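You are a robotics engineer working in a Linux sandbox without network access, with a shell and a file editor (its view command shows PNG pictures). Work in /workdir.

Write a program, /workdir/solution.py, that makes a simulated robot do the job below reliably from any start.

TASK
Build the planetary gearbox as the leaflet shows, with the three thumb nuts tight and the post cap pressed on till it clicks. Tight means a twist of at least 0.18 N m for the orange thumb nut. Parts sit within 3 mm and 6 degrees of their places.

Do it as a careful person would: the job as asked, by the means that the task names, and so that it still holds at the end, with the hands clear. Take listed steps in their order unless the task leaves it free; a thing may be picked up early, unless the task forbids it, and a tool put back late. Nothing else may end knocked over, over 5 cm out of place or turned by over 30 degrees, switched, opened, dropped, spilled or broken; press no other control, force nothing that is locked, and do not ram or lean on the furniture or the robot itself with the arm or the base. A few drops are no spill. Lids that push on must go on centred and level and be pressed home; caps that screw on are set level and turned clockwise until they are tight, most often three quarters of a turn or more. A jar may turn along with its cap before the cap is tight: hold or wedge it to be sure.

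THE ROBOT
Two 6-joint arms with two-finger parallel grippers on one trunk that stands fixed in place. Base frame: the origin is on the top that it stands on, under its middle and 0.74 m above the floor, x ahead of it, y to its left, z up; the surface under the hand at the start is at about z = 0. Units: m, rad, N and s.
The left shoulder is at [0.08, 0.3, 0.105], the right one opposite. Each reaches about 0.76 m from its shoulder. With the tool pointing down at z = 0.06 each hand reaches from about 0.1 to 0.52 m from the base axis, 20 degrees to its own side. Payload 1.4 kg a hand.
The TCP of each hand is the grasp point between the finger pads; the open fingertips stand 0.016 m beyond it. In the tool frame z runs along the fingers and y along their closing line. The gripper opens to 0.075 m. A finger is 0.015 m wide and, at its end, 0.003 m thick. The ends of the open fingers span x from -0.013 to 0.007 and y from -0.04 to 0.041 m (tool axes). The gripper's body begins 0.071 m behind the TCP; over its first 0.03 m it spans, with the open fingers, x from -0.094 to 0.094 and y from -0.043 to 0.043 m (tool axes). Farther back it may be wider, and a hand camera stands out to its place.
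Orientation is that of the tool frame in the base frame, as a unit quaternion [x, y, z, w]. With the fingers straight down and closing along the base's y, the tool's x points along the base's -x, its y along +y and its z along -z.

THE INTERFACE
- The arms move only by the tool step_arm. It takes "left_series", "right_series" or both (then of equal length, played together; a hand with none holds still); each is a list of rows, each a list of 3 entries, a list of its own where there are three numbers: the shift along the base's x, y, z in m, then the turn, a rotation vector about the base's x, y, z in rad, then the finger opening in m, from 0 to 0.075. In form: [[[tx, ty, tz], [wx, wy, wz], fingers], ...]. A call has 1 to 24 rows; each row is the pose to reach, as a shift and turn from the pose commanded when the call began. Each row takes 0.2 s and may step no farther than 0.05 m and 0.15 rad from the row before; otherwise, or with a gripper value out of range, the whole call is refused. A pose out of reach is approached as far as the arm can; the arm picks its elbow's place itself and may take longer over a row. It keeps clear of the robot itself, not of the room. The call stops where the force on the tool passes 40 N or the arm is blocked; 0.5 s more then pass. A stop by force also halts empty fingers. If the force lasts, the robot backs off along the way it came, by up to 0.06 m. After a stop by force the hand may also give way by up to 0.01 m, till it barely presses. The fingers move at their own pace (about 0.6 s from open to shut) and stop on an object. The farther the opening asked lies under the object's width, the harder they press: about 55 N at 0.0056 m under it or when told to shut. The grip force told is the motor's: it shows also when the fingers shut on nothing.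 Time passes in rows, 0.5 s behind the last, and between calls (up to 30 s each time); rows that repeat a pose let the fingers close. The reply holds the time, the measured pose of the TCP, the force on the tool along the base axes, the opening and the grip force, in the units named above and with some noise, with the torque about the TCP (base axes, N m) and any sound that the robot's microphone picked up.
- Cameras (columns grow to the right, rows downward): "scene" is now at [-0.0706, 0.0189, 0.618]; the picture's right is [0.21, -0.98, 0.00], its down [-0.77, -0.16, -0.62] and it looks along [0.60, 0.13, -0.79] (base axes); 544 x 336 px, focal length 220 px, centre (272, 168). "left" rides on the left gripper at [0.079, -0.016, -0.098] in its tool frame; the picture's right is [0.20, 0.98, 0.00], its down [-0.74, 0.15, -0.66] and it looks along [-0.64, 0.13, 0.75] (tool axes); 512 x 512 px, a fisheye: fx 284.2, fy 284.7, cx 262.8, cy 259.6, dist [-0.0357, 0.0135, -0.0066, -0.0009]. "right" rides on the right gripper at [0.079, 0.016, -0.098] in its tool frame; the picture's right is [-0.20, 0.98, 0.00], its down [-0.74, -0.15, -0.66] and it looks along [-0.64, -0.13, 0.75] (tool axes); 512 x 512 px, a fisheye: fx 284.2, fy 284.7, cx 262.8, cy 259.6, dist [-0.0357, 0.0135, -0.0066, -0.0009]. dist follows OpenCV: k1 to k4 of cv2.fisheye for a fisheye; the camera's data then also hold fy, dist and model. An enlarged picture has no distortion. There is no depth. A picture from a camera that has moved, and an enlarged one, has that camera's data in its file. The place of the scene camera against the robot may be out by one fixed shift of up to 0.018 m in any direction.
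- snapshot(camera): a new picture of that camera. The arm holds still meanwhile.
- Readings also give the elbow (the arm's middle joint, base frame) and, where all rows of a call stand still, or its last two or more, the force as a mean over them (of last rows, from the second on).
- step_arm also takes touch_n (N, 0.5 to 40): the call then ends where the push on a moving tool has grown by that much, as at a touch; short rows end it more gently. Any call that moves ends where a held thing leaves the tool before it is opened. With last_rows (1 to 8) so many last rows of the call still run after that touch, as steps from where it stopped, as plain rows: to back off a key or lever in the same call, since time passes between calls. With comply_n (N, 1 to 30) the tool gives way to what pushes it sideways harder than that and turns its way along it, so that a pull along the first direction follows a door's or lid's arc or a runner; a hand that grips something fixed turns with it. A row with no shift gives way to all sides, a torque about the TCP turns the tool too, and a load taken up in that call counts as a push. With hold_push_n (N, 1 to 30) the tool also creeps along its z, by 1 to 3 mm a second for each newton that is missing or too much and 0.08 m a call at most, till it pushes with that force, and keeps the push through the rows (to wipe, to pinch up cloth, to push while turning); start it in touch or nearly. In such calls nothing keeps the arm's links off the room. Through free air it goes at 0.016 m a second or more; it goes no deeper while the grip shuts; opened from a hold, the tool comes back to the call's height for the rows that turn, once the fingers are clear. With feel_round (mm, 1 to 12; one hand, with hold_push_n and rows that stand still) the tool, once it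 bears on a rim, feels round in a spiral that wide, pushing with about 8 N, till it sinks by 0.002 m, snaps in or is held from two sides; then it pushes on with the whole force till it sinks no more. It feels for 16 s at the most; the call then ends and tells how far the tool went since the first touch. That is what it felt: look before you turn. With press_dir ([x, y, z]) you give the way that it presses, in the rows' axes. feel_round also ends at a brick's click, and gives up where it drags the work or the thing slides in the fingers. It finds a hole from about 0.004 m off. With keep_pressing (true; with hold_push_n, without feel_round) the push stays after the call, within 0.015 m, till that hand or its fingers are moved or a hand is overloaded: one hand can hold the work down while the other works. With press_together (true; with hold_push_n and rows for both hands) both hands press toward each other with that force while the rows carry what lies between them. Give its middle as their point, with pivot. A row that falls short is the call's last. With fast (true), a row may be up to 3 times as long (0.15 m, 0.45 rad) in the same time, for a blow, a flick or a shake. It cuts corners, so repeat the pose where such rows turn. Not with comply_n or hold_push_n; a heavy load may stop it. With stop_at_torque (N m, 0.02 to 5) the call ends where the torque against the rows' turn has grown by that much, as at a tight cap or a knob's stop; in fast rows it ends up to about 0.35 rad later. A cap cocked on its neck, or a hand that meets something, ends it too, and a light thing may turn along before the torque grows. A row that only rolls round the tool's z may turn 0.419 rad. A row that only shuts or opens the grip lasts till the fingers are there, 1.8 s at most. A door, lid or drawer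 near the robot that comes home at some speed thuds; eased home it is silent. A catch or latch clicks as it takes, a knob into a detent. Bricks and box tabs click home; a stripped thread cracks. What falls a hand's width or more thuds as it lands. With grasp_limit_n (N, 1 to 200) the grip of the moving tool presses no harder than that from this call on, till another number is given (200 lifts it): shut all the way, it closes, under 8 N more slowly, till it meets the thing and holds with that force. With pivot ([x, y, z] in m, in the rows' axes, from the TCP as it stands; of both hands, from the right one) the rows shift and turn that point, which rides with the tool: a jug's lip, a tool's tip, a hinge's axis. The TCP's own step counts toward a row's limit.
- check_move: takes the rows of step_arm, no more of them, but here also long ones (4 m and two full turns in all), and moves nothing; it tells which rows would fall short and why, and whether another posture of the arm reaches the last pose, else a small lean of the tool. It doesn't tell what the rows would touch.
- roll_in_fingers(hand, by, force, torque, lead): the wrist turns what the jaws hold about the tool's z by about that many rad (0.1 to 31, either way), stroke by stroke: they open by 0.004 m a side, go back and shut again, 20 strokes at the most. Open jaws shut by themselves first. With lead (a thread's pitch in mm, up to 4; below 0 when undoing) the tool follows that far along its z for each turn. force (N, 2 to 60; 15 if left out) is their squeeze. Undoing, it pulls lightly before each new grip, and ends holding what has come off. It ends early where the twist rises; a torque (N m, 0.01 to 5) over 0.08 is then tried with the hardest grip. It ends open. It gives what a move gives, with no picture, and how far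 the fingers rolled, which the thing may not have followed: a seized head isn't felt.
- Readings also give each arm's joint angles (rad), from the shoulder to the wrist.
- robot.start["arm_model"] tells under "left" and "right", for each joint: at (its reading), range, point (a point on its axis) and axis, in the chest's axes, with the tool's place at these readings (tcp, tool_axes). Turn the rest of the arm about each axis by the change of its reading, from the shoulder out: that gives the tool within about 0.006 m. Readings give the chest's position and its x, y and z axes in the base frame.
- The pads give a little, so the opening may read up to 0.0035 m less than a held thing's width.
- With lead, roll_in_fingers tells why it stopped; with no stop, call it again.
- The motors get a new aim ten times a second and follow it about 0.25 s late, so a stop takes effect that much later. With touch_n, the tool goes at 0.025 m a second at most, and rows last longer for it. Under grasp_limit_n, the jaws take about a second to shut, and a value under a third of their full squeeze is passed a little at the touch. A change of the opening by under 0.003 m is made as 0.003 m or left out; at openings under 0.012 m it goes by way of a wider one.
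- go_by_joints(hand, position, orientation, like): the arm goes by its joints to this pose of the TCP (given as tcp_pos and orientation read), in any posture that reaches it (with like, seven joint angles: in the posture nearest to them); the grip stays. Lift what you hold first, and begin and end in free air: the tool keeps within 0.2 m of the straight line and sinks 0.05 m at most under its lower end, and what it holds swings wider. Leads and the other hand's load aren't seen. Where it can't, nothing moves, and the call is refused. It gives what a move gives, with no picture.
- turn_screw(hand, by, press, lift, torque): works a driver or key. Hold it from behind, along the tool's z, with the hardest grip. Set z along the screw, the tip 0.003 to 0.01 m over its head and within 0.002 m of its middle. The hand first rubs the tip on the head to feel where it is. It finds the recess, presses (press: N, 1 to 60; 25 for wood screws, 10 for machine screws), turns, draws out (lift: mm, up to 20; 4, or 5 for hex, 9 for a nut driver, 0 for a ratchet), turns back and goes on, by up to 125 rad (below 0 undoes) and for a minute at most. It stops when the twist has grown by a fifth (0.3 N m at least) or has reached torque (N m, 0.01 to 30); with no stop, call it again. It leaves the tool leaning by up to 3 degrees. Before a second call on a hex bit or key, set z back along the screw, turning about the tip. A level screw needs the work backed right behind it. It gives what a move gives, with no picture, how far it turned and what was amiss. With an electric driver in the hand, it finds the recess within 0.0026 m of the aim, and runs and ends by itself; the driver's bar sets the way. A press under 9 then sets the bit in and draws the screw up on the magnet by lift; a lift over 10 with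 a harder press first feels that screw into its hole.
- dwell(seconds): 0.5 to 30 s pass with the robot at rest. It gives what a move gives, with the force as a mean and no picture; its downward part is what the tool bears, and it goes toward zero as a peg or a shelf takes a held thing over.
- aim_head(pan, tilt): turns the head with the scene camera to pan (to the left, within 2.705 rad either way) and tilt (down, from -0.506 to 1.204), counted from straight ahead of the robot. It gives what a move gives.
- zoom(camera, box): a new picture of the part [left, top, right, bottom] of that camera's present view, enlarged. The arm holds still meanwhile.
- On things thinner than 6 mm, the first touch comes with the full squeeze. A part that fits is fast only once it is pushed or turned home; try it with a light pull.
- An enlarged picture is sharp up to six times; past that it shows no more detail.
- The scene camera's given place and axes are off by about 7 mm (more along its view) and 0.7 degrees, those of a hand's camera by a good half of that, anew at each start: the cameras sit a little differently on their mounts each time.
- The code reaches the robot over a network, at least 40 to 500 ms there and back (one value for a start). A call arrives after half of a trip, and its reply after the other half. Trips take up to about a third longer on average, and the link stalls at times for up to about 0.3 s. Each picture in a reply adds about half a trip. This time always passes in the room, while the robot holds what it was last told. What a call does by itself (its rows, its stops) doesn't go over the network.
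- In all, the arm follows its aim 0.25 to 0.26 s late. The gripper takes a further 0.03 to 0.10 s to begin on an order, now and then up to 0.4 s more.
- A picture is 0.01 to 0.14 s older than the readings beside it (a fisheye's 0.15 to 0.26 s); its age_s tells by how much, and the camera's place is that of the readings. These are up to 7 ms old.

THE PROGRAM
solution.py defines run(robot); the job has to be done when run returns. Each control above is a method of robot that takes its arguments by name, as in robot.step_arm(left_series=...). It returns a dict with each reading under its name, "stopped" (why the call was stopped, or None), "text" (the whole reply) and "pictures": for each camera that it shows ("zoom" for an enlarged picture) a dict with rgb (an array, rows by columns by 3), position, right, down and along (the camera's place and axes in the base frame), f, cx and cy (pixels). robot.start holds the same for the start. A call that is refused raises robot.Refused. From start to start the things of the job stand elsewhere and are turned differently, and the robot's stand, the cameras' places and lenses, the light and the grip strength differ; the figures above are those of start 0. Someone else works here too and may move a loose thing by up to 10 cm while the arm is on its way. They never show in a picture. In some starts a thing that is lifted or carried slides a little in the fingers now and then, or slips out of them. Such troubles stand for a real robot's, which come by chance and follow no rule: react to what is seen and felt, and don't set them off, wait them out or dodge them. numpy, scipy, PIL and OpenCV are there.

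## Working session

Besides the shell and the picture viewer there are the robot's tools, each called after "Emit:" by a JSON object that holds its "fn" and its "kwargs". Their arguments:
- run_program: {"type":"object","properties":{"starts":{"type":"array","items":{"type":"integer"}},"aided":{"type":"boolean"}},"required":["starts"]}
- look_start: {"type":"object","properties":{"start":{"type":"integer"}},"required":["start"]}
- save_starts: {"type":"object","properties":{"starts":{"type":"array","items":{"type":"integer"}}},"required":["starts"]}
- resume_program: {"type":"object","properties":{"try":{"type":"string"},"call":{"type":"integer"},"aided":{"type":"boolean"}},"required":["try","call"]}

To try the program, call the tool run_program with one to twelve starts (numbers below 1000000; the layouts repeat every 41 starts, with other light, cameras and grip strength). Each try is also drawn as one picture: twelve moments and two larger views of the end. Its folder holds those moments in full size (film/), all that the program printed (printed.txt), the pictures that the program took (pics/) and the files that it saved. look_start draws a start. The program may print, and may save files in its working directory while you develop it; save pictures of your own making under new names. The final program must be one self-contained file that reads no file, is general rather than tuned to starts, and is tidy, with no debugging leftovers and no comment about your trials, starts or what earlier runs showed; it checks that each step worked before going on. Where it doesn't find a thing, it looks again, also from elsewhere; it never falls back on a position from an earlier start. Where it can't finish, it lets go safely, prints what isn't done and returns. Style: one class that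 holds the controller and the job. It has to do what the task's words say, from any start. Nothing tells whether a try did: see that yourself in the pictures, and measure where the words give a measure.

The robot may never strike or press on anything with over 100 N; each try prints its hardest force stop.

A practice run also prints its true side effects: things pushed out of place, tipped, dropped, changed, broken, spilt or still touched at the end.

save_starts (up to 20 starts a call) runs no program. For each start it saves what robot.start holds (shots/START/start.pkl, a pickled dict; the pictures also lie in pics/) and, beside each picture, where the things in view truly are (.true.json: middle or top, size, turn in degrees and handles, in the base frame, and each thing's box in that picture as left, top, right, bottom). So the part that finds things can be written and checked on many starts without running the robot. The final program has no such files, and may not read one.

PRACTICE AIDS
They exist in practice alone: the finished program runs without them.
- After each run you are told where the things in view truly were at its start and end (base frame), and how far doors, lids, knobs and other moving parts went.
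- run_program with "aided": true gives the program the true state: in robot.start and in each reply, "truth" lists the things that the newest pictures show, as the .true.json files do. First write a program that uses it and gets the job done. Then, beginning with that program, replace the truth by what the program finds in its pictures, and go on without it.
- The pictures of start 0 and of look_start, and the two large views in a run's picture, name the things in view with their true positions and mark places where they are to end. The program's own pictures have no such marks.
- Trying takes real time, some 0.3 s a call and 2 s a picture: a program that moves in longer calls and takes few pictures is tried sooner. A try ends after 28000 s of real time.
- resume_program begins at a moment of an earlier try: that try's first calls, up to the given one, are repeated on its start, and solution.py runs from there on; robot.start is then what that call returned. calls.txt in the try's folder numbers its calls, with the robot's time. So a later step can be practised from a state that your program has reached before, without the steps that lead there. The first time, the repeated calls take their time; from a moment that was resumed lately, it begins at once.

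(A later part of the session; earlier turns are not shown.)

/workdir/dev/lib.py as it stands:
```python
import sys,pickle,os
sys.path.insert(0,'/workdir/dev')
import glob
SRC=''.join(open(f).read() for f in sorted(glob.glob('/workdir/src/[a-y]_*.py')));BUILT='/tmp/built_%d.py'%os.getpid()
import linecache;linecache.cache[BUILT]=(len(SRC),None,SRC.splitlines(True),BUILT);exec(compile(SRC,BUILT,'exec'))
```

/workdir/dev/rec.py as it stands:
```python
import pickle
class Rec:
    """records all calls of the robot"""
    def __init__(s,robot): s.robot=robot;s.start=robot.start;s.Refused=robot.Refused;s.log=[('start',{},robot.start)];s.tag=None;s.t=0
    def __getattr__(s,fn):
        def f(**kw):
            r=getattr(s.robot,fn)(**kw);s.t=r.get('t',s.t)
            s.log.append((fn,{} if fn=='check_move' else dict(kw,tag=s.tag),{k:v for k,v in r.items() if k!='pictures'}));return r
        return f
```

```bash
cd /workdir && ls && wc -l src/* && cat dev/harness.py && cat dev/stub_full.py && cat dev/ed.py
```

```text
data
dev
pics
runs
shots
solution.py
src
start0
   112 src/a_math.py
   119 src/b_shape.py
    77 src/c_parts.py
   125 src/d_fit.py
    89 src/e_arm.py
   192 src/f_grid.py
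    72 src/g_room.py
    89 src/h_find.py
   133 src/i_kinds.py
   160 src/p_class.py
   164 src/q_travel.py
   118 src/r_look.py
   115 src/s_plan.py
   248 src/t_move.py
    85 src/u_fix.py
   161 src/v_job.py
  2059 total
exec(open('/workdir/dev/lib.py').read())
import time,copy
from rec import Rec
cv2.setNumThreads(1)
np.set_printoptions(precision=1,suppress=True,linewidth=220)
def fmt(x):
    if isinstance(x,np.ndarray) and x.shape==(4,4): return '(%.1f %.1f %.1f y%.1f t%.1f)'%(*x[:3,3]*1e3,np.degrees(yaw_of(x)),np.degrees(tilt_of(x)))
    if isinstance(x,np.ndarray) and x.shape==(6,): return '[%.1f %.1f %.1f|%.1f %.1f %.1f]'%(*x[:3]*1e3,*np.degrees(x[3:]))
    if isinstance(x,(float,np.floating)): return '%.4g'%x
    if isinstance(x,SimpleNamespace) or (isinstance(x,list) and x and isinstance(x[0],tuple)): return ''
    return str(x)
LIMIT=[80,6]
class Dev(GearboxBuilder):
    def note(s,*a):
        R=s.robot;n=len(R.log)-1+R.offset
        s.nset=getattr(s,'nset',0)+(a[0]=='SETBACK')
        R.notes.write('%d %s\n'%(n,' '.join(fmt(x) for x in a)));R.notes.flush()
        if len(a)>5 and isinstance(a[2],SimpleNamespace) and a[3] is not None:
            names={id(k.model):k.name for k in s.kinds.values()};names.update({id(m):i for i,m in enumerate(s.gripper.blockers)})
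            p=a[2].picture
            pickle.dump(dict(n=n,what=a[0],kind=a[1],picture={**p,'rgb':cv2.imencode('.png',p['rgb'])[1].tobytes()},cam=a[2].frame,frame=a[3],conf=a[4],others=[(names[id(m)],f) for m,f in a[5] if id(m) in names]),R.fits);R.fits.flush()
    def state(s):
        def P(p): return None if p is None else {**vars(p),'kind':p.kind.name}
        return copy.deepcopy(dict(arms={k:{**{x:y for x,y in vars(a).items() if x!='blank'},'held':P(a.held)} for k,a in s.arms.items()},mat=s.mat,base=P(s.base),loose=[P(p) for p in s.loose],mounted=[P(p) for p in s.mounted],grid_shift=s.grid_shift,random=s.random))
    def restore(s,d):
        def P(p): return None if p is None else SimpleNamespace(**{**p,'kind':s.kinds[p['kind']]})
        s.arms={k:SimpleNamespace(**{**vars(s.arms[k]),**a,'held':P(a['held'])}) for k,a in d['arms'].items()}
        s.mat,s.grid_shift,s.random=d['mat'],d['grid_shift'],d['random'];s.base=P(d['base']);s.loose=[P(p) for p in d['loose']];s.mounted=[P(p) for p in d['mounted']]
    def checkpoint(s,label):
        R=s.robot;n=len(R.log)-1+R.offset;R.states[n]=s.state();s.note('CHECKPOINT',label,'t=',R.t,'real',time.time()-R.t0,'cpu',time.process_time())
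    def mount(s,*step):
        s.checkpoint(step[0]);s.nset=0;return super().mount(*step)
    def ask(s,name,**a):
        if time.time()-s.robot.t0>LIMIT[0]*60 or getattr(s,'nset',0)>LIMIT[1]: s.note('ABORT');raise RuntimeError('dev guard')
        return super().ask(name,**a)
def begin(robot,resume=None):
    R=Rec(robot);R.offset=0;R.notes=open('notes.txt','w');R.fits=open('fits.pkl','wb');R.states={};R.t0=time.time()
    if resume:
        R.offset=resume[1];d=pickle.load(open('/workdir/runs/%s/states.pkl'%resume[0],'rb'));R.start=d['start'];g=Dev(R);g.restore(d[resume[1]])
        R.states={k:v for k,v in d.items() if k!='start' and k<=resume[1]}
    else: g=Dev(R)
    return g
def end(g):
    R=g.robot;g.checkpoint('END')
    import resource;g.note('mem MB',resource.getrusage(resource.RUSAGE_SELF).ru_maxrss/1024)
    pickle.dump({'start':R.start,**R.states},open('states.pkl','wb'))
    pickle.dump([(fn,kw,{k:v for k,v in r.items() if k!='pictures'}) for fn,kw,r in R.log],open('log.pkl','wb'))
exec(open('/workdir/dev/harness.py').read())
def run(robot):
    g=begin(robot)
    try: g.build()
    finally: end(g)
def sub(path, old, new):
    s=open(path).read(); assert s.count(old)==1,(path,old,s.count(old)); open(path,'w').write(s.replace(old,new))
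def cut(path, first, nxt, new, ind='    '):
    s=open(path).read(); a=s.index(ind+'def '+first+'('); b=s.index(ind+'def '+nxt+'(') if nxt else len(s); open(path,'w').write(s[:a]+new+s[b:])
T='src/t_move.py';V='src/v_job.py';R='src/r_look.py';I='src/i_kinds.py';P='src/p_class.py';Q='src/q_travel.py';S='src/s_plan.py';U='src/u_fix.py';H='src/h_find.py'
```

```bash
cd /workdir && cat src/t_move.py
```

```text
    # ------------------------------------------------------------ picking and placing

    def pick(self, arm, part, grip):
        """Take a part and lift it."""
        kind, planned = part.kind, part.pose
        self.spoilt.append(planned @ grip.tool)
        self.travel(arm, self.posture(arm, raised(planned @ grip.tool, PICK_LIFT)))
        self.set_fingers(arm, OPEN)
        self.rest()
        there = self.confirm(arm, part)
        self.look_round(arm, planned[:3, 3], 0.18)
        if not there or np.linalg.norm(difference(part.pose, planned) * (1, 1, 1, 0.03, 0.03, 0.03)) > 0.005:
            self.spoilt.pop()
            raise Setback('the %s is not where it was' % kind.name)
        try:
            self.take_hold(arm, part, grip, PICK_SLACK)
        finally:
            self.forget(part)
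        self.lost_at = None
        self.glide(arm, raised(arm.goal, PICK_LIFT))

    def take_hold(self, arm, part, grip, slack):
        """Come straight down round a part and shut the fingers on it."""
        kind, tool, opening = part.kind, part.pose @ grip.tool, opening_for(grip, slack)
        land = relief(self.bodies() + self.fixtures(), tool[:3, 3], 0.2, MM)
        if self.strain(arm, tool, opening, land, 0, slack / 8) == np.inf:
            raise Setback('there is no room for the fingers at the %s' % kind.name)
        self.set_fingers(arm, opening)
        self.glide(arm, raised(tool, kind.height + 0.008))
        self.glide(arm, raised(tool, 0.009))
        for height in (0.006, 0.003, 0.001, 0):
            self.creep(arm, raised(tool, height), 0.8)
        self.note('at pick', kind.name, difference(self.tool(arm), tool))
        self.set_fingers(arm, 0.0)
        self.note('width', kind.name, arm.width - grip.width)
        if not -0.005 < arm.width - grip.width < 0.002:
            self.let_go(arm, grip.width + slack - RELEASE_SLACK, PICK_LIFT)
            raise Setback('the grip on the %s failed' % kind.name)
        part.in_hand = inverse(self.tool(arm)) @ part.pose
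        part.in_hand[1, 3] = inverse(grip.tool)[1, 3] + grip.aside
        arm.held = part

    def let_go(self, arm, width, lift):
        """Take off the push, open the fingers just enough and draw them straight up."""
        arm.held = None
        self.relax(arm)
        self.set_fingers(arm, width + RELEASE_SLACK)
        self.glide(arm, raised(arm.goal, lift))

    def measure_held(self, arm, view):
        """Refine how the held part sits in the fingers; if it has slid, search more widely."""
        part, tool = arm.held, self.tool(arm)
        model, others, pinch = part.kind.model, self.blockers(arm, part), pose((0, 0, 0.012))
        frame, confirmed = fit_pose([view], model, tool @ part.in_hand, (0.002, 0.002, 0.001, 0.05, 0.05, 0.05), others)
        for lean in (0, 0.04, -0.04, 0.08, -0.08, 0.13, -0.13, 0.19, -0.19, 0.26, -0.26):
            if confirmed > 0.52:
                break
            trials = [tool @ pinch @ pose(rotation=turn((0, lean, yaw))) @ inverse(pinch) @ part.in_hand
                      for yaw in np.linspace(-0.14, 0.14, 9)]
            _, trial = slide(view, model, trials, others, 0.008, tool[:3, [0, 2]].T)
            fit = fit_pose([view], model, trial, (0.003, 0.003, 0.003, 0.08, 0.08, 0.08), others, (16, 10, 7, 5, 3, 2, 2))
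            frame, confirmed = fit if fit[1] > confirmed + 0.02 else (frame, confirmed)
        self.note('held', part.kind.name, view, frame, confirmed, others, difference(frame, tool @ part.in_hand))
        if confirmed < 0.35:
            raise Setback('the %s is not in the fingers as it was' % part.kind.name)
        part.in_hand = inverse(tool) @ frame

    def measure_base(self, arm):
        """Refine the base's pose from where the hand is. Returns the pose as it shows from here, and the view."""
        base, doubt = self.base, (0.004, 0.004, 0.0005, 0.002, 0.002, 0.03)
        view = self.view(arm, apply(base.pose, (0, 0, 0.04)), 0.1)
        model, others = base.kind.model, self.blockers(arm, base)
        frame, confirmed = fit_pose([view], model, base.pose, doubt, others)
        if confirmed < 0.55:
            trials = [base.pose @ upright(0, 0, 0, yaw) for yaw in np.linspace(-0.25, 0.25, 21)]
            fit = fit_pose([view], model, slide(view, model, trials, others, 0.025)[1], doubt, others)
            frame, confirmed = fit if fit[1] > confirmed + 0.02 else (frame, confirmed)
        self.note('base', 'base', view, frame, confirmed, others, difference(frame, base.pose))
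        if confirmed < 0.33:
            self.lost_at, self.base = base.pose[:3, 3], None
            raise Setback('the base is not where it was')
        self.move_base(upright(*frame[:2, 3], 0, yaw_of(frame)))
        return frame, view

    def line_up(self, arm, seat, entry):
        """Measure the held part and its pin in one picture. Returns the tool's pose that seats the part."""
        part = arm.held
        self.rest()
        base, wide = self.measure_base(arm)
        tip = apply(base @ seat, (entry - seat[2, 3]) * UP)
        view = self.view(arm, (tip + apply(self.tool(arm) @ part.in_hand, part.kind.height / 2 * UP)) / 2,
                         max(0.04, part.kind.radius + 0.015))
        self.measure_held(arm, view)
        others = self.blockers(arm, self.base)
        fine, confirmed = fit_pose([view], self.base.kind.model, base, (0.0005, 0.0005, 0, 0, 0, 0.002), others, (5, 3, 2, 2))
        self.note('fine', 'base', view, fine, confirmed, others, difference(fine, base))
        if part.kind.name in ('planet', 'crank'):
            self.measure_swing(arm, [wide, view], fine, 'carrier' if part.kind.name == 'planet' else 'sun')
        seat = copy_like(part.kind, self.present_seat(part.kind, seat), inverse(fine) @ self.tool(arm) @ part.in_hand)
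        return fine @ seat @ inverse(part.in_hand)

    def present_seat(self, kind, seat):
        """Where a seat is by now: those of the gears go with the carrier, and the crank's with the sun."""
        if kind.name == 'planet':
            swing = self.swing_of('carrier')
            return upright(0, 0, 0, swing) @ seat @ upright(0, 0, 0, -3 * swing)
        if kind.name == 'sun':
            return seat @ upright(0, 0, 0, 4 * self.swing_of('carrier'))
        return seat @ upright(0, 0, 0, self.swing_of('sun')) if kind.name == 'crank' else seat

    def mounted_part(self, name):
        return next(part for part in self.mounted if part.kind.name == name)

    def swing_of(self, name):
        """How far a mounted part that can turn on the post is turned from its place."""
        part = self.mounted_part(name)
        return wrapped(yaw_of(part.seat), part.kind.period)

    def set_swing(self, name, swing):
        """Note that a part has turned on the post, and with the carrier its planets."""
        change = swing - self.swing_of(name)
        for part in self.mounted:
            if part.kind.name == name:
                part.seat = upright(0, 0, 0, change) @ part.seat
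            elif (name, part.kind.name) == ('carrier', 'planet'):
                part.seat = upright(0, 0, 0, change) @ part.seat @ upright(0, 0, 0, -3 * change)
        self.move_base(self.base.pose)

    def measure_swing(self, arm, views, base, name):
        part = self.mounted_part(name)
        others = self.blockers(arm, part)
        fits = [fit_pose(views, part.kind.model, base @ part.seat @ upright(0, 0, 0, yaw), (0.0004, 0.0004, 0, 0, 0, 0.05), others)
                for yaw in (0, 0.08, -0.08, 0.18, -0.18)]
        frame, confirmed = max(fits, key=lambda fit: fit[1])
        self.note('swing', name, views[0], frame, confirmed, others, difference(frame, base @ part.seat))
        if confirmed > 0.3:
            self.set_swing(name, wrapped(yaw_of(inverse(base) @ frame), part.kind.period))

    def height_over(self, arm, goal):
        point = arm.held.in_hand[:3, 3]
        return (apply(self.tool(arm), point) - apply(goal, point))[2]

    def turned_goal(self, arm, goal, yaw):
        """The tool's pose that turns the held part by so much about its own axis."""
        return goal @ arm.held.in_hand @ upright(0, 0, 0, yaw) @ inverse(arm.held.in_hand)

    def lower(self, arm, goal, bottom, stride, push, level=0.0):
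        """Sink the held part to a height over the goal, unless it takes more than that push. Tells whether it got there."""
        height, force, clicks = (arm.goal[:3, 3] - goal[:3, 3])[2], 0, self.clicks
        while self.height_over(arm, goal) > bottom + 0.8 * MM and not (self.clicks > clicks and arm.held.kind.name == 'cap'):
            lag = self.height_over(arm, arm.goal)
            if (force > push - 2 and lag > 0.6 * push / STIFFNESS) or lag > 1.8 * push / STIFFNESS:
                return False
            left = (push - force) / STIFFNESS + MM if lag > MM else stride
            height -= max(min(stride, left, self.height_over(arm, goal) - bottom), MM)
            force = self.creep(arm, raised(goal, height), level, 0.5 * (lag < 0.8 * MM))[arm.side + '_wrist_force'][2]
            point = pose(arm.held.in_hand[:3, 3])
            self.note('lower', self.height_over(arm, goal), difference(self.tool(arm) @ point, arm.goal @ point), force, self.clicks)
        return True

    def thread_on(self, arm, goal, seat, entry):
        """Hover just over the pin, look again and come straight down. Returns the newest goal and whether the pin is in."""
        kind, rise, point = arm.held.kind, entry - seat[2, 3], pose(arm.held.in_hand[:3, 3])
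        self.glide(arm, raised(goal, rise + 0.011), 0.2)
        for height in (7, 4.5, 3.5):
            self.creep(arm, raised(goal, rise + height * MM), 0.8)
        for _ in range(4):
            goal = self.line_up(arm, seat, entry)
            miss = difference(self.tool(arm) @ point, goal @ point)
            self.note('seen', self.height_over(arm, goal) - rise, miss)
            if np.linalg.norm(miss[:2]) + kind.wide * kind.radius * abs(miss[5]) < 1.4 * MM:
                break
            for _ in range(2):
                self.creep(arm, raised(goal, rise + 0.003), 0.8)
        for height, level, down in ((2.2, 0.8, 0.8), (0.7, 0.6, 0), (-1.3, 0, 0), (-3.3, 0, 0), (-5, 0, 0)):
            reply = self.creep(arm, raised(goal, rise + height * MM), level, down)
            self.note('feel', height, self.height_over(arm, goal) - rise, difference(self.tool(arm) @ point, arm.goal @ point), reply[arm.side + '_wrist_force'])
            if self.height_over(arm, goal) + 0.25 * max(self.height_over(arm, arm.goal), 0) < rise - 2 * MM:
                return goal, True
        return goal, False

    def work_down(self, arm, goal):
        """Push the threaded part down to its seat. A gear whose teeth butt is eased, turned a little and tried again."""
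        kind = arm.held.kind
        push, bottom = (FIRM_PUSH, -9 * MM) if kind.pressed else (LIGHT_PUSH, kind.standoff - 3 * MM)
        for yaw in (0, 0.13, -0.13, 0.26, -0.26) if kind.name in GEARS else (0,):
            aim = self.turned_goal(arm, goal, yaw)
            if yaw:
                self.note('twist', yaw)
                height = self.height_over(arm, goal) + 1.5 * MM
                self.creep(arm, raised(arm.goal, height - (arm.goal[2, 3] - goal[2, 3])))
                self.creep(arm, raised(aim, height))
            if self.lower(arm, aim, 0.004 if kind.pressed else 0.018, 7 * MM, push):
                self.lower(arm, aim, bottom, 3 * MM, push)
            if self.height_over(arm, goal) < 11 * MM:
                break

    def turn_back(self, arm, goal):
        """Turn the seated sun or crank, and with it the whole train of gears, to where the leaflet shows it."""
        yaw = wrapped(yaw_of(inverse(self.base.pose) @ self.tool(arm) @ arm.held.in_hand), arm.held.kind.period)
        self.note('turn back', yaw)
        if abs(yaw) > 0.03 and self.height_over(arm, goal) < 4 * MM:
            self.relax(arm)
            self.glide(arm, self.turned_goal(arm, raised(arm.goal, 1.5 * MM), -yaw), 0.3)

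    def leave_on_pin(self, arm, goal, seat):
        """Bring the threaded part down as far as it goes, and let go of it."""
        kind = arm.held.kind
        with suppress(Setback):
            self.work_down(arm, goal)
            if kind.name in DRIVERS:
                self.turn_back(arm, goal)
        self.let_go(arm, arm.width + 0.0015, max(0.02, CLEAR_HEIGHT - kind.standoff - seat[2, 3] - arm.goal[2, 3] + goal[2, 3]))

    def insert(self, arm, seat, entry):
        """Thread the held part onto its pin and leave it at its seat."""
        part, rise = arm.held, entry - seat[2, 3]
        goal = self.base.pose @ self.present_seat(part.kind, seat) @ inverse(part.in_hand)
        self.spoilt.append(goal)
        self.travel(arm, self.posture(arm, raised(goal, CLEAR_HEIGHT - seat[2, 3])))
        goal = self.line_up(arm, seat, entry)
        self.glide(arm, raised(goal, self.height_over(arm, goal) - 0.003))
        for _ in range(6):
            goal, threaded = self.thread_on(arm, goal, seat, entry)
            if threaded and (part.kind.pressed or self.lower(arm, goal, rise - 4.5 * MM, 2 * MM, LIGHT_PUSH)):
                return self.leave_on_pin(arm, goal, seat)
            self.note('jam', self.height_over(arm, goal) - rise)
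            self.glide(arm, raised(goal, rise + 0.014), 0.15)
        raise Setback('the %s does not go onto its pin' % part.kind.name)

    def put_down(self, arm, frame):
        """Stand the held part on the table. One that is let go at a slant has to be looked for again."""
        part = arm.held
        self.travel(arm, self.posture(arm, raised(frame @ inverse(part.in_hand), PICK_LIFT)))
        self.rest()
        with suppress(Setback):
            self.measure_held(arm, self.view(arm, apply(self.tool(arm) @ part.in_hand, part.kind.height / 2 * UP),
                                             max(0.04, part.kind.radius + 0.015)))
        goal = frame @ inverse(part.in_hand)
        goal = raised(goal, max(0, -apply(goal, hand_points(self.gripper, arm.width))[:, 2].min()))
        self.glide(arm, raised(goal, 0.008))
        self.lower(arm, goal, -3 * MM, 2 * MM, 5, 0.6)
        part.pose = frame
        self.loose.append(part)
        if tilt_of(frame) > 0.05:
            self.forget(part)
        self.let_go(arm, arm.width + 0.004, PICK_LIFT)
```

```bash
cd /workdir && cat src/p_class.py src/q_travel.py src/r_look.py
```

```text
def hurdle(arm):
    """What speaks against an arm: that it has yet to be measured, and that the work lies more to the left."""
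    return 1.5 * (arm.tint is None) + 0.3 * (arm.side == 'right')


class Setback(Exception):
    """A move or a step did not go as planned."""


class Failure(Exception):
    """The job cannot go on."""


class GearboxBuilder:
    """Measures the arms and the parts, then puts the gearbox together in the leaflet's order."""

    def __init__(self, robot):
        self.robot = robot
        self.arms = {}
        for side in ('left', 'right'):
            nominal = arm_geometry(robot.start, side)
            angles = backward(nominal, read_pose(robot.start, side))
            self.arms[side] = SimpleNamespace(
                side=side, nominal=nominal, shape=corrected(nominal, np.zeros(len(ERROR_DOUBT))), angles=angles,
                aim=angles.copy(), goal=None, ways=np.zeros(6), opening=OPEN, width=OPEN, held=None, tint=None,
                blank=robot.start['pictures'][side])
            self.arms[side].parked_balls = np.concatenate(arm_balls(self.arms[side].shape, PARKED))
        self.gripper, self.kinds = make_gripper(), make_kinds()
        self.plate = make_model([prism(boxed(-40, 40, -105, 105), 0, 12)], cell=2.0, spacing=5)
        self.flange = make_model([rod(60, 0, 30)], cell=2.0, spacing=5)
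        self.other_kit = make_model([prism(boxed(-340, 0, -200, -80), 0, 36), prism(boxed(-340, 0, -400, -200), 0, 100)],
                                    cell=2.0, spacing=20)
        self.random = np.random.default_rng(1)
        self.mat = self.base = self.grid_shift = self.lost_at = self.threaded = None
        self.loose, self.mounted, self.spoilt, self.strokes = [], [], [], []
        self.clicks = 0

    # ------------------------------------------------------------ moving an arm

    def ask(self, name, **arguments):
        try:
            reply = getattr(self.robot, name)(**arguments)
        except self.robot.Refused as refusal:
            raise Setback('%s was refused: %s' % (name, refusal))
        self.clicks += bool(re.search('heard:.*(click|snap)', reply['text']))
        for side, arm in self.arms.items():
            if side + '_tcp_pos' in reply:
                angles = backward(arm.nominal, read_pose(reply, side))
                arm.angles = arm.angles if angles is None else angles
                arm.width = reply[side + '_width']
        return reply

    def tool(self, arm):
        return true_tool(arm.shape, arm.angles)

    def posture(self, arm, tool):
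        angles = angles_for(arm.shape, tool, 0.0)
        if angles is None:
            raise Setback('a pose is out of reach')
        return angles

    def series(self, arm, aims, opening):
        begin = forward(arm.nominal, arm.aim)
        steps = [difference(forward(arm.nominal, aim), begin).tolist() for aim in aims]
        return {arm.side + '_series': [[step[:3], step[3:], float(opening)] for step in steps]}

    def command(self, arm, aims):
        """Play a series of commanded joint angles. Returns the last reply."""
        for first in range(0, len(aims), 24):
            reply = self.ask('step_arm', **self.series(arm, aims[first:first + 24], arm.opening))
            arm.aim = aims[first:first + 24][-1]
            halted = reply['stopped'] or ('as far as the arm can' in reply['text'] and 'a pose was out of reach')
            if halted:
                arm.aim, arm.goal = arm.angles.copy(), self.tool(arm)
            if arm.held is not None and (arm.width < 0.004 or 'left the tool' in str(halted)):
                name, self.lost_at, arm.held = arm.held.kind.name, apply(self.tool(arm), arm.held.in_hand[:3, 3]), None
                raise Setback('the %s slipped out of the fingers' % name)
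            if halted:
                raise Setback('%s arm: %s' % (arm.side, halted))
        return reply

    def follow(self, arm, path):
        """Run the joints through a series of readings, leading each by its friction."""
        lead, anchor, aims = arm.aim - arm.angles, arm.angles, []
        for angles, onward in zip(path, [*path[1:], path[-1]]):
            way = np.sign(onward - anchor) * (np.abs(onward - anchor) > 0.0004)
            lead = np.where(way == 0, lead, way * np.clip(way * lead, JOINT_PLAY, 1.5 * JOINT_PLAY))
            anchor = np.where(way == 0, anchor, onward)
            aims.append(angles + lead)
        arm.goal, arm.ways = true_tool(arm.shape, path[-1]), np.sign(lead)
        return self.command(arm, aims)

    def paced(self, arm, posture_at, pace=1.0):
        """Readings along a path, a function of 0 to 1, spaced as rows that start and end gently."""
        shares = np.linspace(0, 1, 41)
        tools = [forward(arm.nominal, posture_at(share)) for share in shares]
        steps = np.array([difference(*pair) for pair in zip(tools[1:], tools)])
        lengths = np.maximum(np.linalg.norm(steps[:, :3], axis=1) / 0.04, np.linalg.norm(steps[:, 3:], axis=1) / 0.115)
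        covered = np.r_[0, np.cumsum(lengths / pace + 1e-6)]
        count = int(np.ceil(covered[-1])) + 2
        speeds = np.minimum(np.minimum(np.arange(count) + 1, count - np.arange(count)), 3.0)
        marks = np.r_[0, np.cumsum(speeds)] / speeds.sum() * covered[-1]
        return [posture_at(share) for share in np.interp(marks, covered, shares)]

    def swing(self, arm, *corners):
        """Move the joints evenly from posture to posture, in free air."""
        self.follow(arm, self.paced(arm, along_path([arm.angles, *corners])))
        self.allow_for_sag(arm)

    def allow_for_sag(self, arm):
        """In free air, a lag beyond friction is the arm's sag; later commands carry it along."""
        arm.aim = arm.angles + np.clip(arm.aim - arm.angles, -2.2 * JOINT_PLAY, 2.2 * JOINT_PLAY)

    def glide(self, arm, goal, pace=0.25):
        """Move the tool along a straight line."""
        begin = self.tool(arm)
        step = difference(goal, begin)
        return self.follow(arm, self.paced(arm, lambda share: self.posture(arm, nudged(begin, share * step)), pace))

    def creep(self, arm, goal, level=0.0, down=None):
        """One short step that also makes up for a share of the last step's level and vertical miss at the held part."""
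        point = np.zeros(3) if arm.held is None else arm.held.in_hand[:3, 3]
        wide = arm.held is not None and arm.held.kind.wide
        joints, ways = [0, 1, 2, 5][:3 + wide], arm.ways.copy()
        miss = difference(arm.goal @ pose(point), self.tool(arm) @ pose(point))
        miss *= (level, level, level if down is None else down, 0, 0, level)
        miss = np.clip(miss, -MOST_MISS, MOST_MISS)
        step = self.posture(arm, goal) - self.posture(arm, arm.goal)
        step[joints] += np.linalg.solve(jacobian(arm.shape, arm.angles, point)[np.ix_(joints, joints)], miss[joints])
        ways[joints] = np.where(np.abs(step) > 0.0006, np.sign(step), ways)[joints]
        begin = arm.aim + (ways - arm.ways) * 0.4 * JOINT_PLAY
        arm.goal, arm.ways = goal, ways
        count = max(2, int(np.abs(step).max() / 0.012) + 1)
        return self.command(arm, begin + np.outer(np.arange(1, count + 1) / count, step))

    def relax(self, arm):
        """Take all push and twist off the hand."""
        arm.goal = self.tool(arm)
        self.command(arm, [arm.angles])

    def set_fingers(self, arm, opening):
        if opening != arm.opening:
            arm.opening = opening
            self.command(arm, [arm.aim])

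    def view(self, arm, centre=None, half=0.05):
        """A picture of a hand's camera; with a centre, enlarged to show that much on each side of it."""
        if centre is None:
            picture = self.ask('snapshot', camera=arm.side)['pictures'][arm.side]
        else:
            local = apply(inverse(self.tool(arm) @ arm.shape.camera), centre)
            picture = self.ask('zoom', camera=arm.side, box=zoom_box(arm.blank, local, half))['pictures']['zoom']
        arm.angles = backward(arm.nominal, camera_pose(picture) @ inverse(arm.nominal.camera))
        return make_view(picture, self.tool(arm) @ arm.shape.camera)

    def rest(self):
        """Wait until the pictures show the arm standing still."""
        self.ask('dwell', seconds=0.5)

    # ------------------------------------------------------------ keeping clear

    def other_arm(self, arm):
        return self.arms['left' if arm.side == 'right' else 'right']

    def ready_arms(self):
        return [arm for arm in self.arms.values() if arm.tint is not None]

    def bodies(self, without=None):
        """Models and poses of the known things on the table."""
        parts = self.loose + ([] if self.base is None else [self.base, *self.mounted, self.threaded])
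        return [(part.kind.model, part.pose) for part in parts if part is not None and part is not without]

    def gaps(self, arm, angles, load=np.zeros((0, 4))):
        """About how far an arm in a posture is from the leaflet and the wall, and from the robot's own body."""
        upper, fore, hand = arm_balls(arm.shape, angles)
        hand = np.r_[hand, load]
        moving = np.r_[upper[-3:], fore, hand]
        x, y, z, radius = moving.T
        leaflet = (self.mat.far - x) * 0.94 + z * 0.34 - 0.7 * radius
        wall = self.mat.left + 0.105 - y - radius
        pole = np.hypot(x, y) - radius - np.interp(z, (0.03, 0.12), (0.06, 0.02))
        own = min(pole.min(), ball_gap(hand, upper), ball_gap(moving, self.other_arm(arm).parked_balls))
        return min(leaflet.min(), wall.min()), own

    def barred(self, arm, postures, opening):
        """Which of a series of postures the robot would not go to, while the other arm parks."""
        other = self.other_arm(arm)
        parking = other.aim + np.outer(np.minimum(np.arange(1, len(postures) + 1) / 4, 1), PARKED - other.aim)
        reply = self.ask('check_move', **self.series(arm, postures, opening), **self.series(other, parking, OPEN))
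        rows = re.findall(r'\d+', reply.get(arm.side + ' hand would fall short', '').split('(')[0])
        return np.isin(np.arange(len(postures)) + 1, np.array(rows, int))

    def travel(self, arm, goal):
        """Go to a posture by a way that keeps clear of everything."""
        if goal is not PARKED:
            self.park(self.other_arm(arm))
        points, load = hand_points(self.gripper, arm.width)[::3], np.zeros((0, 3))
        if arm.held is not None:
            load = thinned(apply(arm.held.in_hand, arm.held.kind.model.skin), 6 * MM)
            points, load = np.r_[points, load], thinned(load, 25 * MM)
        land = relief(self.bodies() + self.fixtures(), (0.25, 0.15), 0.7, 4 * MM)

        def gaps(angles):
            tool = true_tool(arm.shape, angles)
            lowered = apply(tool, points) - 0.012 * UP
            balls = np.c_[apply(tool, load), np.full(len(load), 0.01)]
            return np.array([room_in(land, lowered), lowered[:, 2].min() + 0.01, *self.gaps(arm, angles, balls)])

        needed = np.minimum(np.minimum(gaps(arm.angles), gaps(goal)) - 0.002, 0.02)
        best = (-0.02, None)
        for way in self.ways(arm, goal):
            postures = list(map(along_path([arm.angles, *way, goal]), np.linspace(0.02, 0.98, 40)))
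            least = np.min([gaps(angles) for angles in postures], 0)
            margin = np.min(least - needed)
            if margin > best[0] and not (least[3] < GUARD_ZONE and self.barred(arm, postures[1::2], arm.opening).any()):
                best = (margin, way)
            if best[0] >= 0:
                break
        if best[1] is None:
            raise Setback('there is no free way for the %s arm' % arm.side)
        self.swing(arm, *best[1], goal)

    def parked(self, arm):
        return np.abs(arm.angles - PARKED).max() < 0.1

    def park(self, arm):
        if not self.parked(arm):
            self.travel(arm, PARKED)

    def ways(self, arm, goal):
        """Lists of postures to go through, the shorter detours first."""
        yield []
        ends = [arm.angles, goal]
        wrists = [wrist_place(arm.shape, angles) for angles in ends]
        for height, nearest, farthest in ((0.3, 0, 1), (0.33, 0.2, 0.33), (0.38, 0.2, 0.26), (0.42, 0.12, 0.16)):
            lifted = [with_wrist_at(arm.shape, angles, np.clip(out, nearest, farthest), np.clip(z, height, 0.42))
                      for angles, (out, z) in zip(ends, wrists)]
            if all(angles is not None for angles in lifted):
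                yield from (lifted[:1], lifted[1:], [(lifted[0] + lifted[1]) / 2], lifted)

    def fixtures(self):
        """The plates under the arms and the pole, and the room that the other kit takes, as bodies."""
        plates = [(self.plate, upright(*arm.shape.foot[:2])) for arm in self.arms.values()]
        return plates + [(self.flange, np.eye(4)), (self.other_kit, upright(self.mat.far, self.mat.right))]

    # ------------------------------------------------------------ measuring the mat and the arms

    def find_mat(self):
        """Fold the arms away, turn the head to the mat and take its edges, on the safe side."""
        for arm in self.arms.values():
            out, height = wrist_place(arm.shape, arm.angles)
            lifted = with_wrist_at(arm.shape, arm.angles, out - 0.08, height + 0.04)
            self.swing(arm, *([] if lifted is None else [lifted]), np.r_[arm.angles[0], -0.6, 1.6, 1.2, 0, 0], PARKED)
        for pan, tilt in ((0.4, 1.05), (0.1, 0.95), (0.7, 1.0)):
            self.ask('aim_head', pan=pan, tilt=tilt)
            picture = self.ask('snapshot', camera='scene')['pictures']['scene']
            tint = mat_tint(picture, camera_pose(picture))
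            self.mat = None if tint is None else mat_edges([make_view(picture, camera_pose(picture))], tint)
            if self.mat is not None:
                self.mat.far, self.mat.left = self.mat.far - 0.03, self.mat.left - 0.02
                return
        raise Setback('the cutting mat is not to be seen')

    def lookouts(self, arm, spots, farthest, count=1500):
        """Free postures high over the table, and for each which of the spots its camera shows well."""
        postures, shown = [], []
        for _ in range(count):
            heading, out = self.random.uniform(-1.9, 1.9), self.random.uniform(0.19, 0.47)
            position = np.r_[arm.shape.foot[:2] + polar(out, heading), self.random.uniform(0.155, 0.2)]
            tool = hand_pose(position, heading + self.random.uniform(-1.8, 1.8), self.random.uniform(-0.1, 0.5))
            tool = nudged(tool, np.r_[0, 0, 0, self.random.normal(0, 0.1, 3)])
            angles = angles_for(arm.shape, tool, 0.08)
            if angles is None or position[1] < self.mat.right - 0.03:
                continue
            seen = in_clear_view(apply(inverse(tool @ arm.shape.camera), spots), farthest)
            if seen.any() and min(self.gaps(arm, angles)) > 0.03:
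                postures.append(angles)
                shown.append(seen)
        return np.reshape(postures, (-1, 6)), np.reshape(shown, (-1, len(spots)))

    def measuring_postures(self, arm, count):
        """A tour of unlike postures from which the hand's camera sees the mat well."""
        mat = self.mat
        postures, shown = self.lookouts(arm, table_spots(mat.near + 0.03, mat.far, mat.right + 0.03, mat.left), 0.4, 2000)
        postures, chosen = postures[shown.sum(1) >= 20], [USUAL_ANGLES]
        for _ in range(min(count, len(postures))):
            novelty = np.linalg.norm((postures[:, None] - chosen) * (1.5, 1, 1, 1, 1.5, 0.6), axis=2).min(1)
            chosen.append(postures[np.argmax(novelty)])
        tour, chosen = [arm.angles], chosen[1:]
        while chosen:
            tour.append(chosen.pop(np.argmin(np.linalg.norm((np.array(chosen) - tour[-1]) * JOINT_WEIGHT, axis=1))))
        return tour[1:]

    def calibrate(self, arm):
        """Learn from pictures of the grid how an arm and its camera truly stand."""
        span, errors, taken = (self.mat.right + 0.03, self.mat.left + 0.07), np.zeros(len(ERROR_DOUBT)), []
        for _ in range(3):
            for angles in self.measuring_postures(arm, 12):
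                with suppress(Setback):
                    self.travel(arm, angles)
                    self.rest()
                    taken.append(SimpleNamespace(picture=self.view(arm).picture, angles=arm.angles, seen=None))
            for askew in (True, False):
                for shot in taken:
                    if shot.seen is None:
                        shape = corrected(arm.nominal, errors)
                        shot.seen = camera_by_grid(shot.picture, true_tool(shape, shot.angles) @ shape.camera, span, askew)
                pairs = [(shot.angles, shot.seen) for shot in taken if shot.seen is not None]
                if pairs:
                    errors, miss = fit_errors(arm.nominal, pairs, errors)
            if len(pairs) >= 9 and miss < 1.2:
                break
        else:
            raise Setback('the %s arm could not be measured against the mat' % arm.side)
        if self.grid_shift is None:
            self.grid_shift = errors[12:14].copy()
        errors[12:14] = wrapped(errors[12:14] - self.grid_shift, GRID_PITCH * GRID_BOLD)
        arm.shape = corrected(arm.nominal, errors)
        views = [make_view(shot.picture, true_tool(arm.shape, shot.angles) @ arm.shape.camera) for shot in taken]
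        arm.tint = np.median([tint for tint in (mat_tint(view.picture, view.frame) for view in views) if tint is not None], 0)
        if arm.side == 'left':
            self.mat = mat_edges(views, arm.tint) or self.mat

    # ------------------------------------------------------------ finding the parts

    def fingers(self, arm):
        """The fingers as bodies that block the camera's view."""
        return [(model, self.tool(arm) @ pose((0, side * arm.width / 2, 0)))
                for model, side in zip(self.gripper.blockers, (1, -1))]

    def blockers(self, arm, without=None):
        """All that is known to block a hand camera's view."""
        held = [] if arm.held in (None, without) else [(arm.held.kind.model, self.tool(arm) @ arm.held.in_hand)]
        return self.fingers(arm) + held + self.bodies(without)

    def examine(self, arm, kind, guess, part=None):
        """Look closely where a part is thought to be. Returns its pose, or None if it is not there."""
        middle = apply(guess, kind.middle)
        view = self.view(arm, middle, max(0.05, kind.radius + 0.02))
        others = self.blockers(arm, part)
        floor = floor_map(view, arm.tint, middle, kind.radius + 0.07, 1.2 * MM, others)
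        trials = []
        for rest in kind.rests:
            found = [frame for score, frame in sightings(floor, kind, rest)
                     if score > 0.3 and np.linalg.norm(apply(frame, kind.middle) - middle) < 0.03]
            if found and tilt_of(rest) < 0.1:
                trials.append(([found[0] @ trial for trial in kind.trials], 0.35))
            elif found:
                trials += [([found[0] @ inverse(rest) @ upright(0, 0, 0, way + yaw) @ rest for yaw in np.linspace(-0.5, 0.5, 11)],
                            0.42) for way in (AROUND[::4] if on_its_side(rest) else [0])]
        if part is not None:
            trials.append(([guess @ trial for trial in kind.trials] if tilt_of(guess) < 0.1 else [guess], 0.42))
        best = (None, 0.0)
        for frames, needed in trials:
            score, frame = slide(view, kind.model, frames, others, 0.009)
            frame, confirmed = fit_pose([view], kind.model, frame, (0.01, 0.01, 0, 0, 0, 0.2), others, (7, 4, 3, 2, 2))
            self.note('examine', kind.name, view, frame, confirmed, others, score, needed)
            expected = part is not None and frame[:3, 2] @ guess[:3, 2] > 0.9
            merit = len(visible_edges(view, kind.model, frame, others)[0]) * (confirmed - 0.3 + 0.06 * expected)
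            if confirmed > needed and merit > best[1]:
                best = (frame, merit)
            if confirmed > 0.55 and len(kind.rests) == 1:
                break
        return best[0]

    def lacking(self, kind):
        """How many parts of a kind are not accounted for."""
        known = [self.base, *self.mounted, self.threaded, *self.loose, *[arm.held for arm in self.arms.values()]]
        return max(1, [step[0] for step in STEPS].count(kind.name)) - sum(part is not None and part.kind is kind for part in known)

    def look_round(self, arm, centre, half):
        """Note the parts round a spot that are not known to stand there."""
        floor = floor_map(self.view(arm), arm.tint, centre, half, 1.5 * MM, self.blockers(arm) + self.fixtures())
        kinds = [kind for kind in self.kinds.values() if self.lacking(kind) > 0 or any(part.kind is kind for part in self.loose)]
        guesses = [(score, guess, kind) for kind in kinds for rest in kind.rests for score, guess in sightings(floor, kind, rest)
                   if score > (0.35 if self.lacking(kind) > 0 else 0.55) and -0.12 < guess[0, 3] < self.mat.far + 0.05
                   and guess[1, 3] < self.mat.left + 0.1]
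        examined = []
        for _, guess, kind in sorted(guesses, key=lambda entry: -entry[0] - 3 * entry[2].radius):
            middle = apply(guess, kind.middle) * (1, 1, 0)
            if room_in(relief(self.bodies(), middle, 0.02, 2 * MM), middle[None]) < 0.006 or any(
                    other is kind and np.linalg.norm(spot - middle) < 0.015 for other, spot in examined):
                continue
            examined.append((kind, middle))
            frame = self.examine(arm, kind, guess)
            if frame is None:
                continue
            part = SimpleNamespace(kind=kind, pose=frame, seat=None, in_hand=None)
            if kind.name == 'base':
                self.base = part
                self.move_base(frame)
                continue
            if self.lacking(kind) <= 0:
                for other in [other for other in self.loose if other.kind is kind and apart(other.pose, frame) < 0.13]:
                    self.confirm(arm, other)
            self.loose.append(part)

    def confirm(self, arm, part):
        """Measure a loose part anew, and forget it if it is gone. Tells whether it is there."""
        frame = self.examine(arm, part.kind, part.pose, part)
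        if frame is None:
            self.forget(part)
        else:
            part.pose = copy_like(part.kind, frame, part.pose)
        return frame is not None

    def forget(self, part):
        self.loose, self.lost_at = [other for other in self.loose if other is not part], part.pose[:3, 3]

    def move_base(self, frame):
        self.base.pose = frame
        for part in self.mounted + [self.threaded] * (self.threaded is not None):
            part.pose = frame @ part.seat

    def search(self, done, near=None):
        """Look over the table from ever new places, first round a spot if one is given, until done() holds."""
        mat = self.mat
        spots = table_spots(-0.05, mat.far + 0.04, mat.right - 0.07, mat.left + 0.09)
        worth = np.where(spots[:, 0] > 0.08, 1.0, 0.3)
        if near is not None:
            worth = worth * (1 + 30 * np.exp(-np.sum((spots - near)[:, :2] ** 2, 1) / 0.1 ** 2))
        for side, farthest in (('left', 0.38), ('left', 0.42), ('right', 0.38), ('left', 0.32)):
            arm, unseen = self.arms[side], worth.copy()
            if done() or (side == 'right' and mat.right > -0.1):
                continue
            self.prepare(arm)
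            postures, shown = self.lookouts(arm, spots, farthest)
            while not done() and len(postures) and (shown @ unseen).max() > 0.5:
                best = np.argmax(shown @ unseen)
                unseen[shown[best]] = 0
                with suppress(Setback):
                    self.travel(arm, postures[best])
                    self.rest()
                    self.look_round(arm, spots[shown[best]].mean(0), 0.27)
        return done()

    def prepare(self, arm):
        """Measure an arm before it is first used."""
        if arm.tint is None:
            self.calibrate(arm)
```

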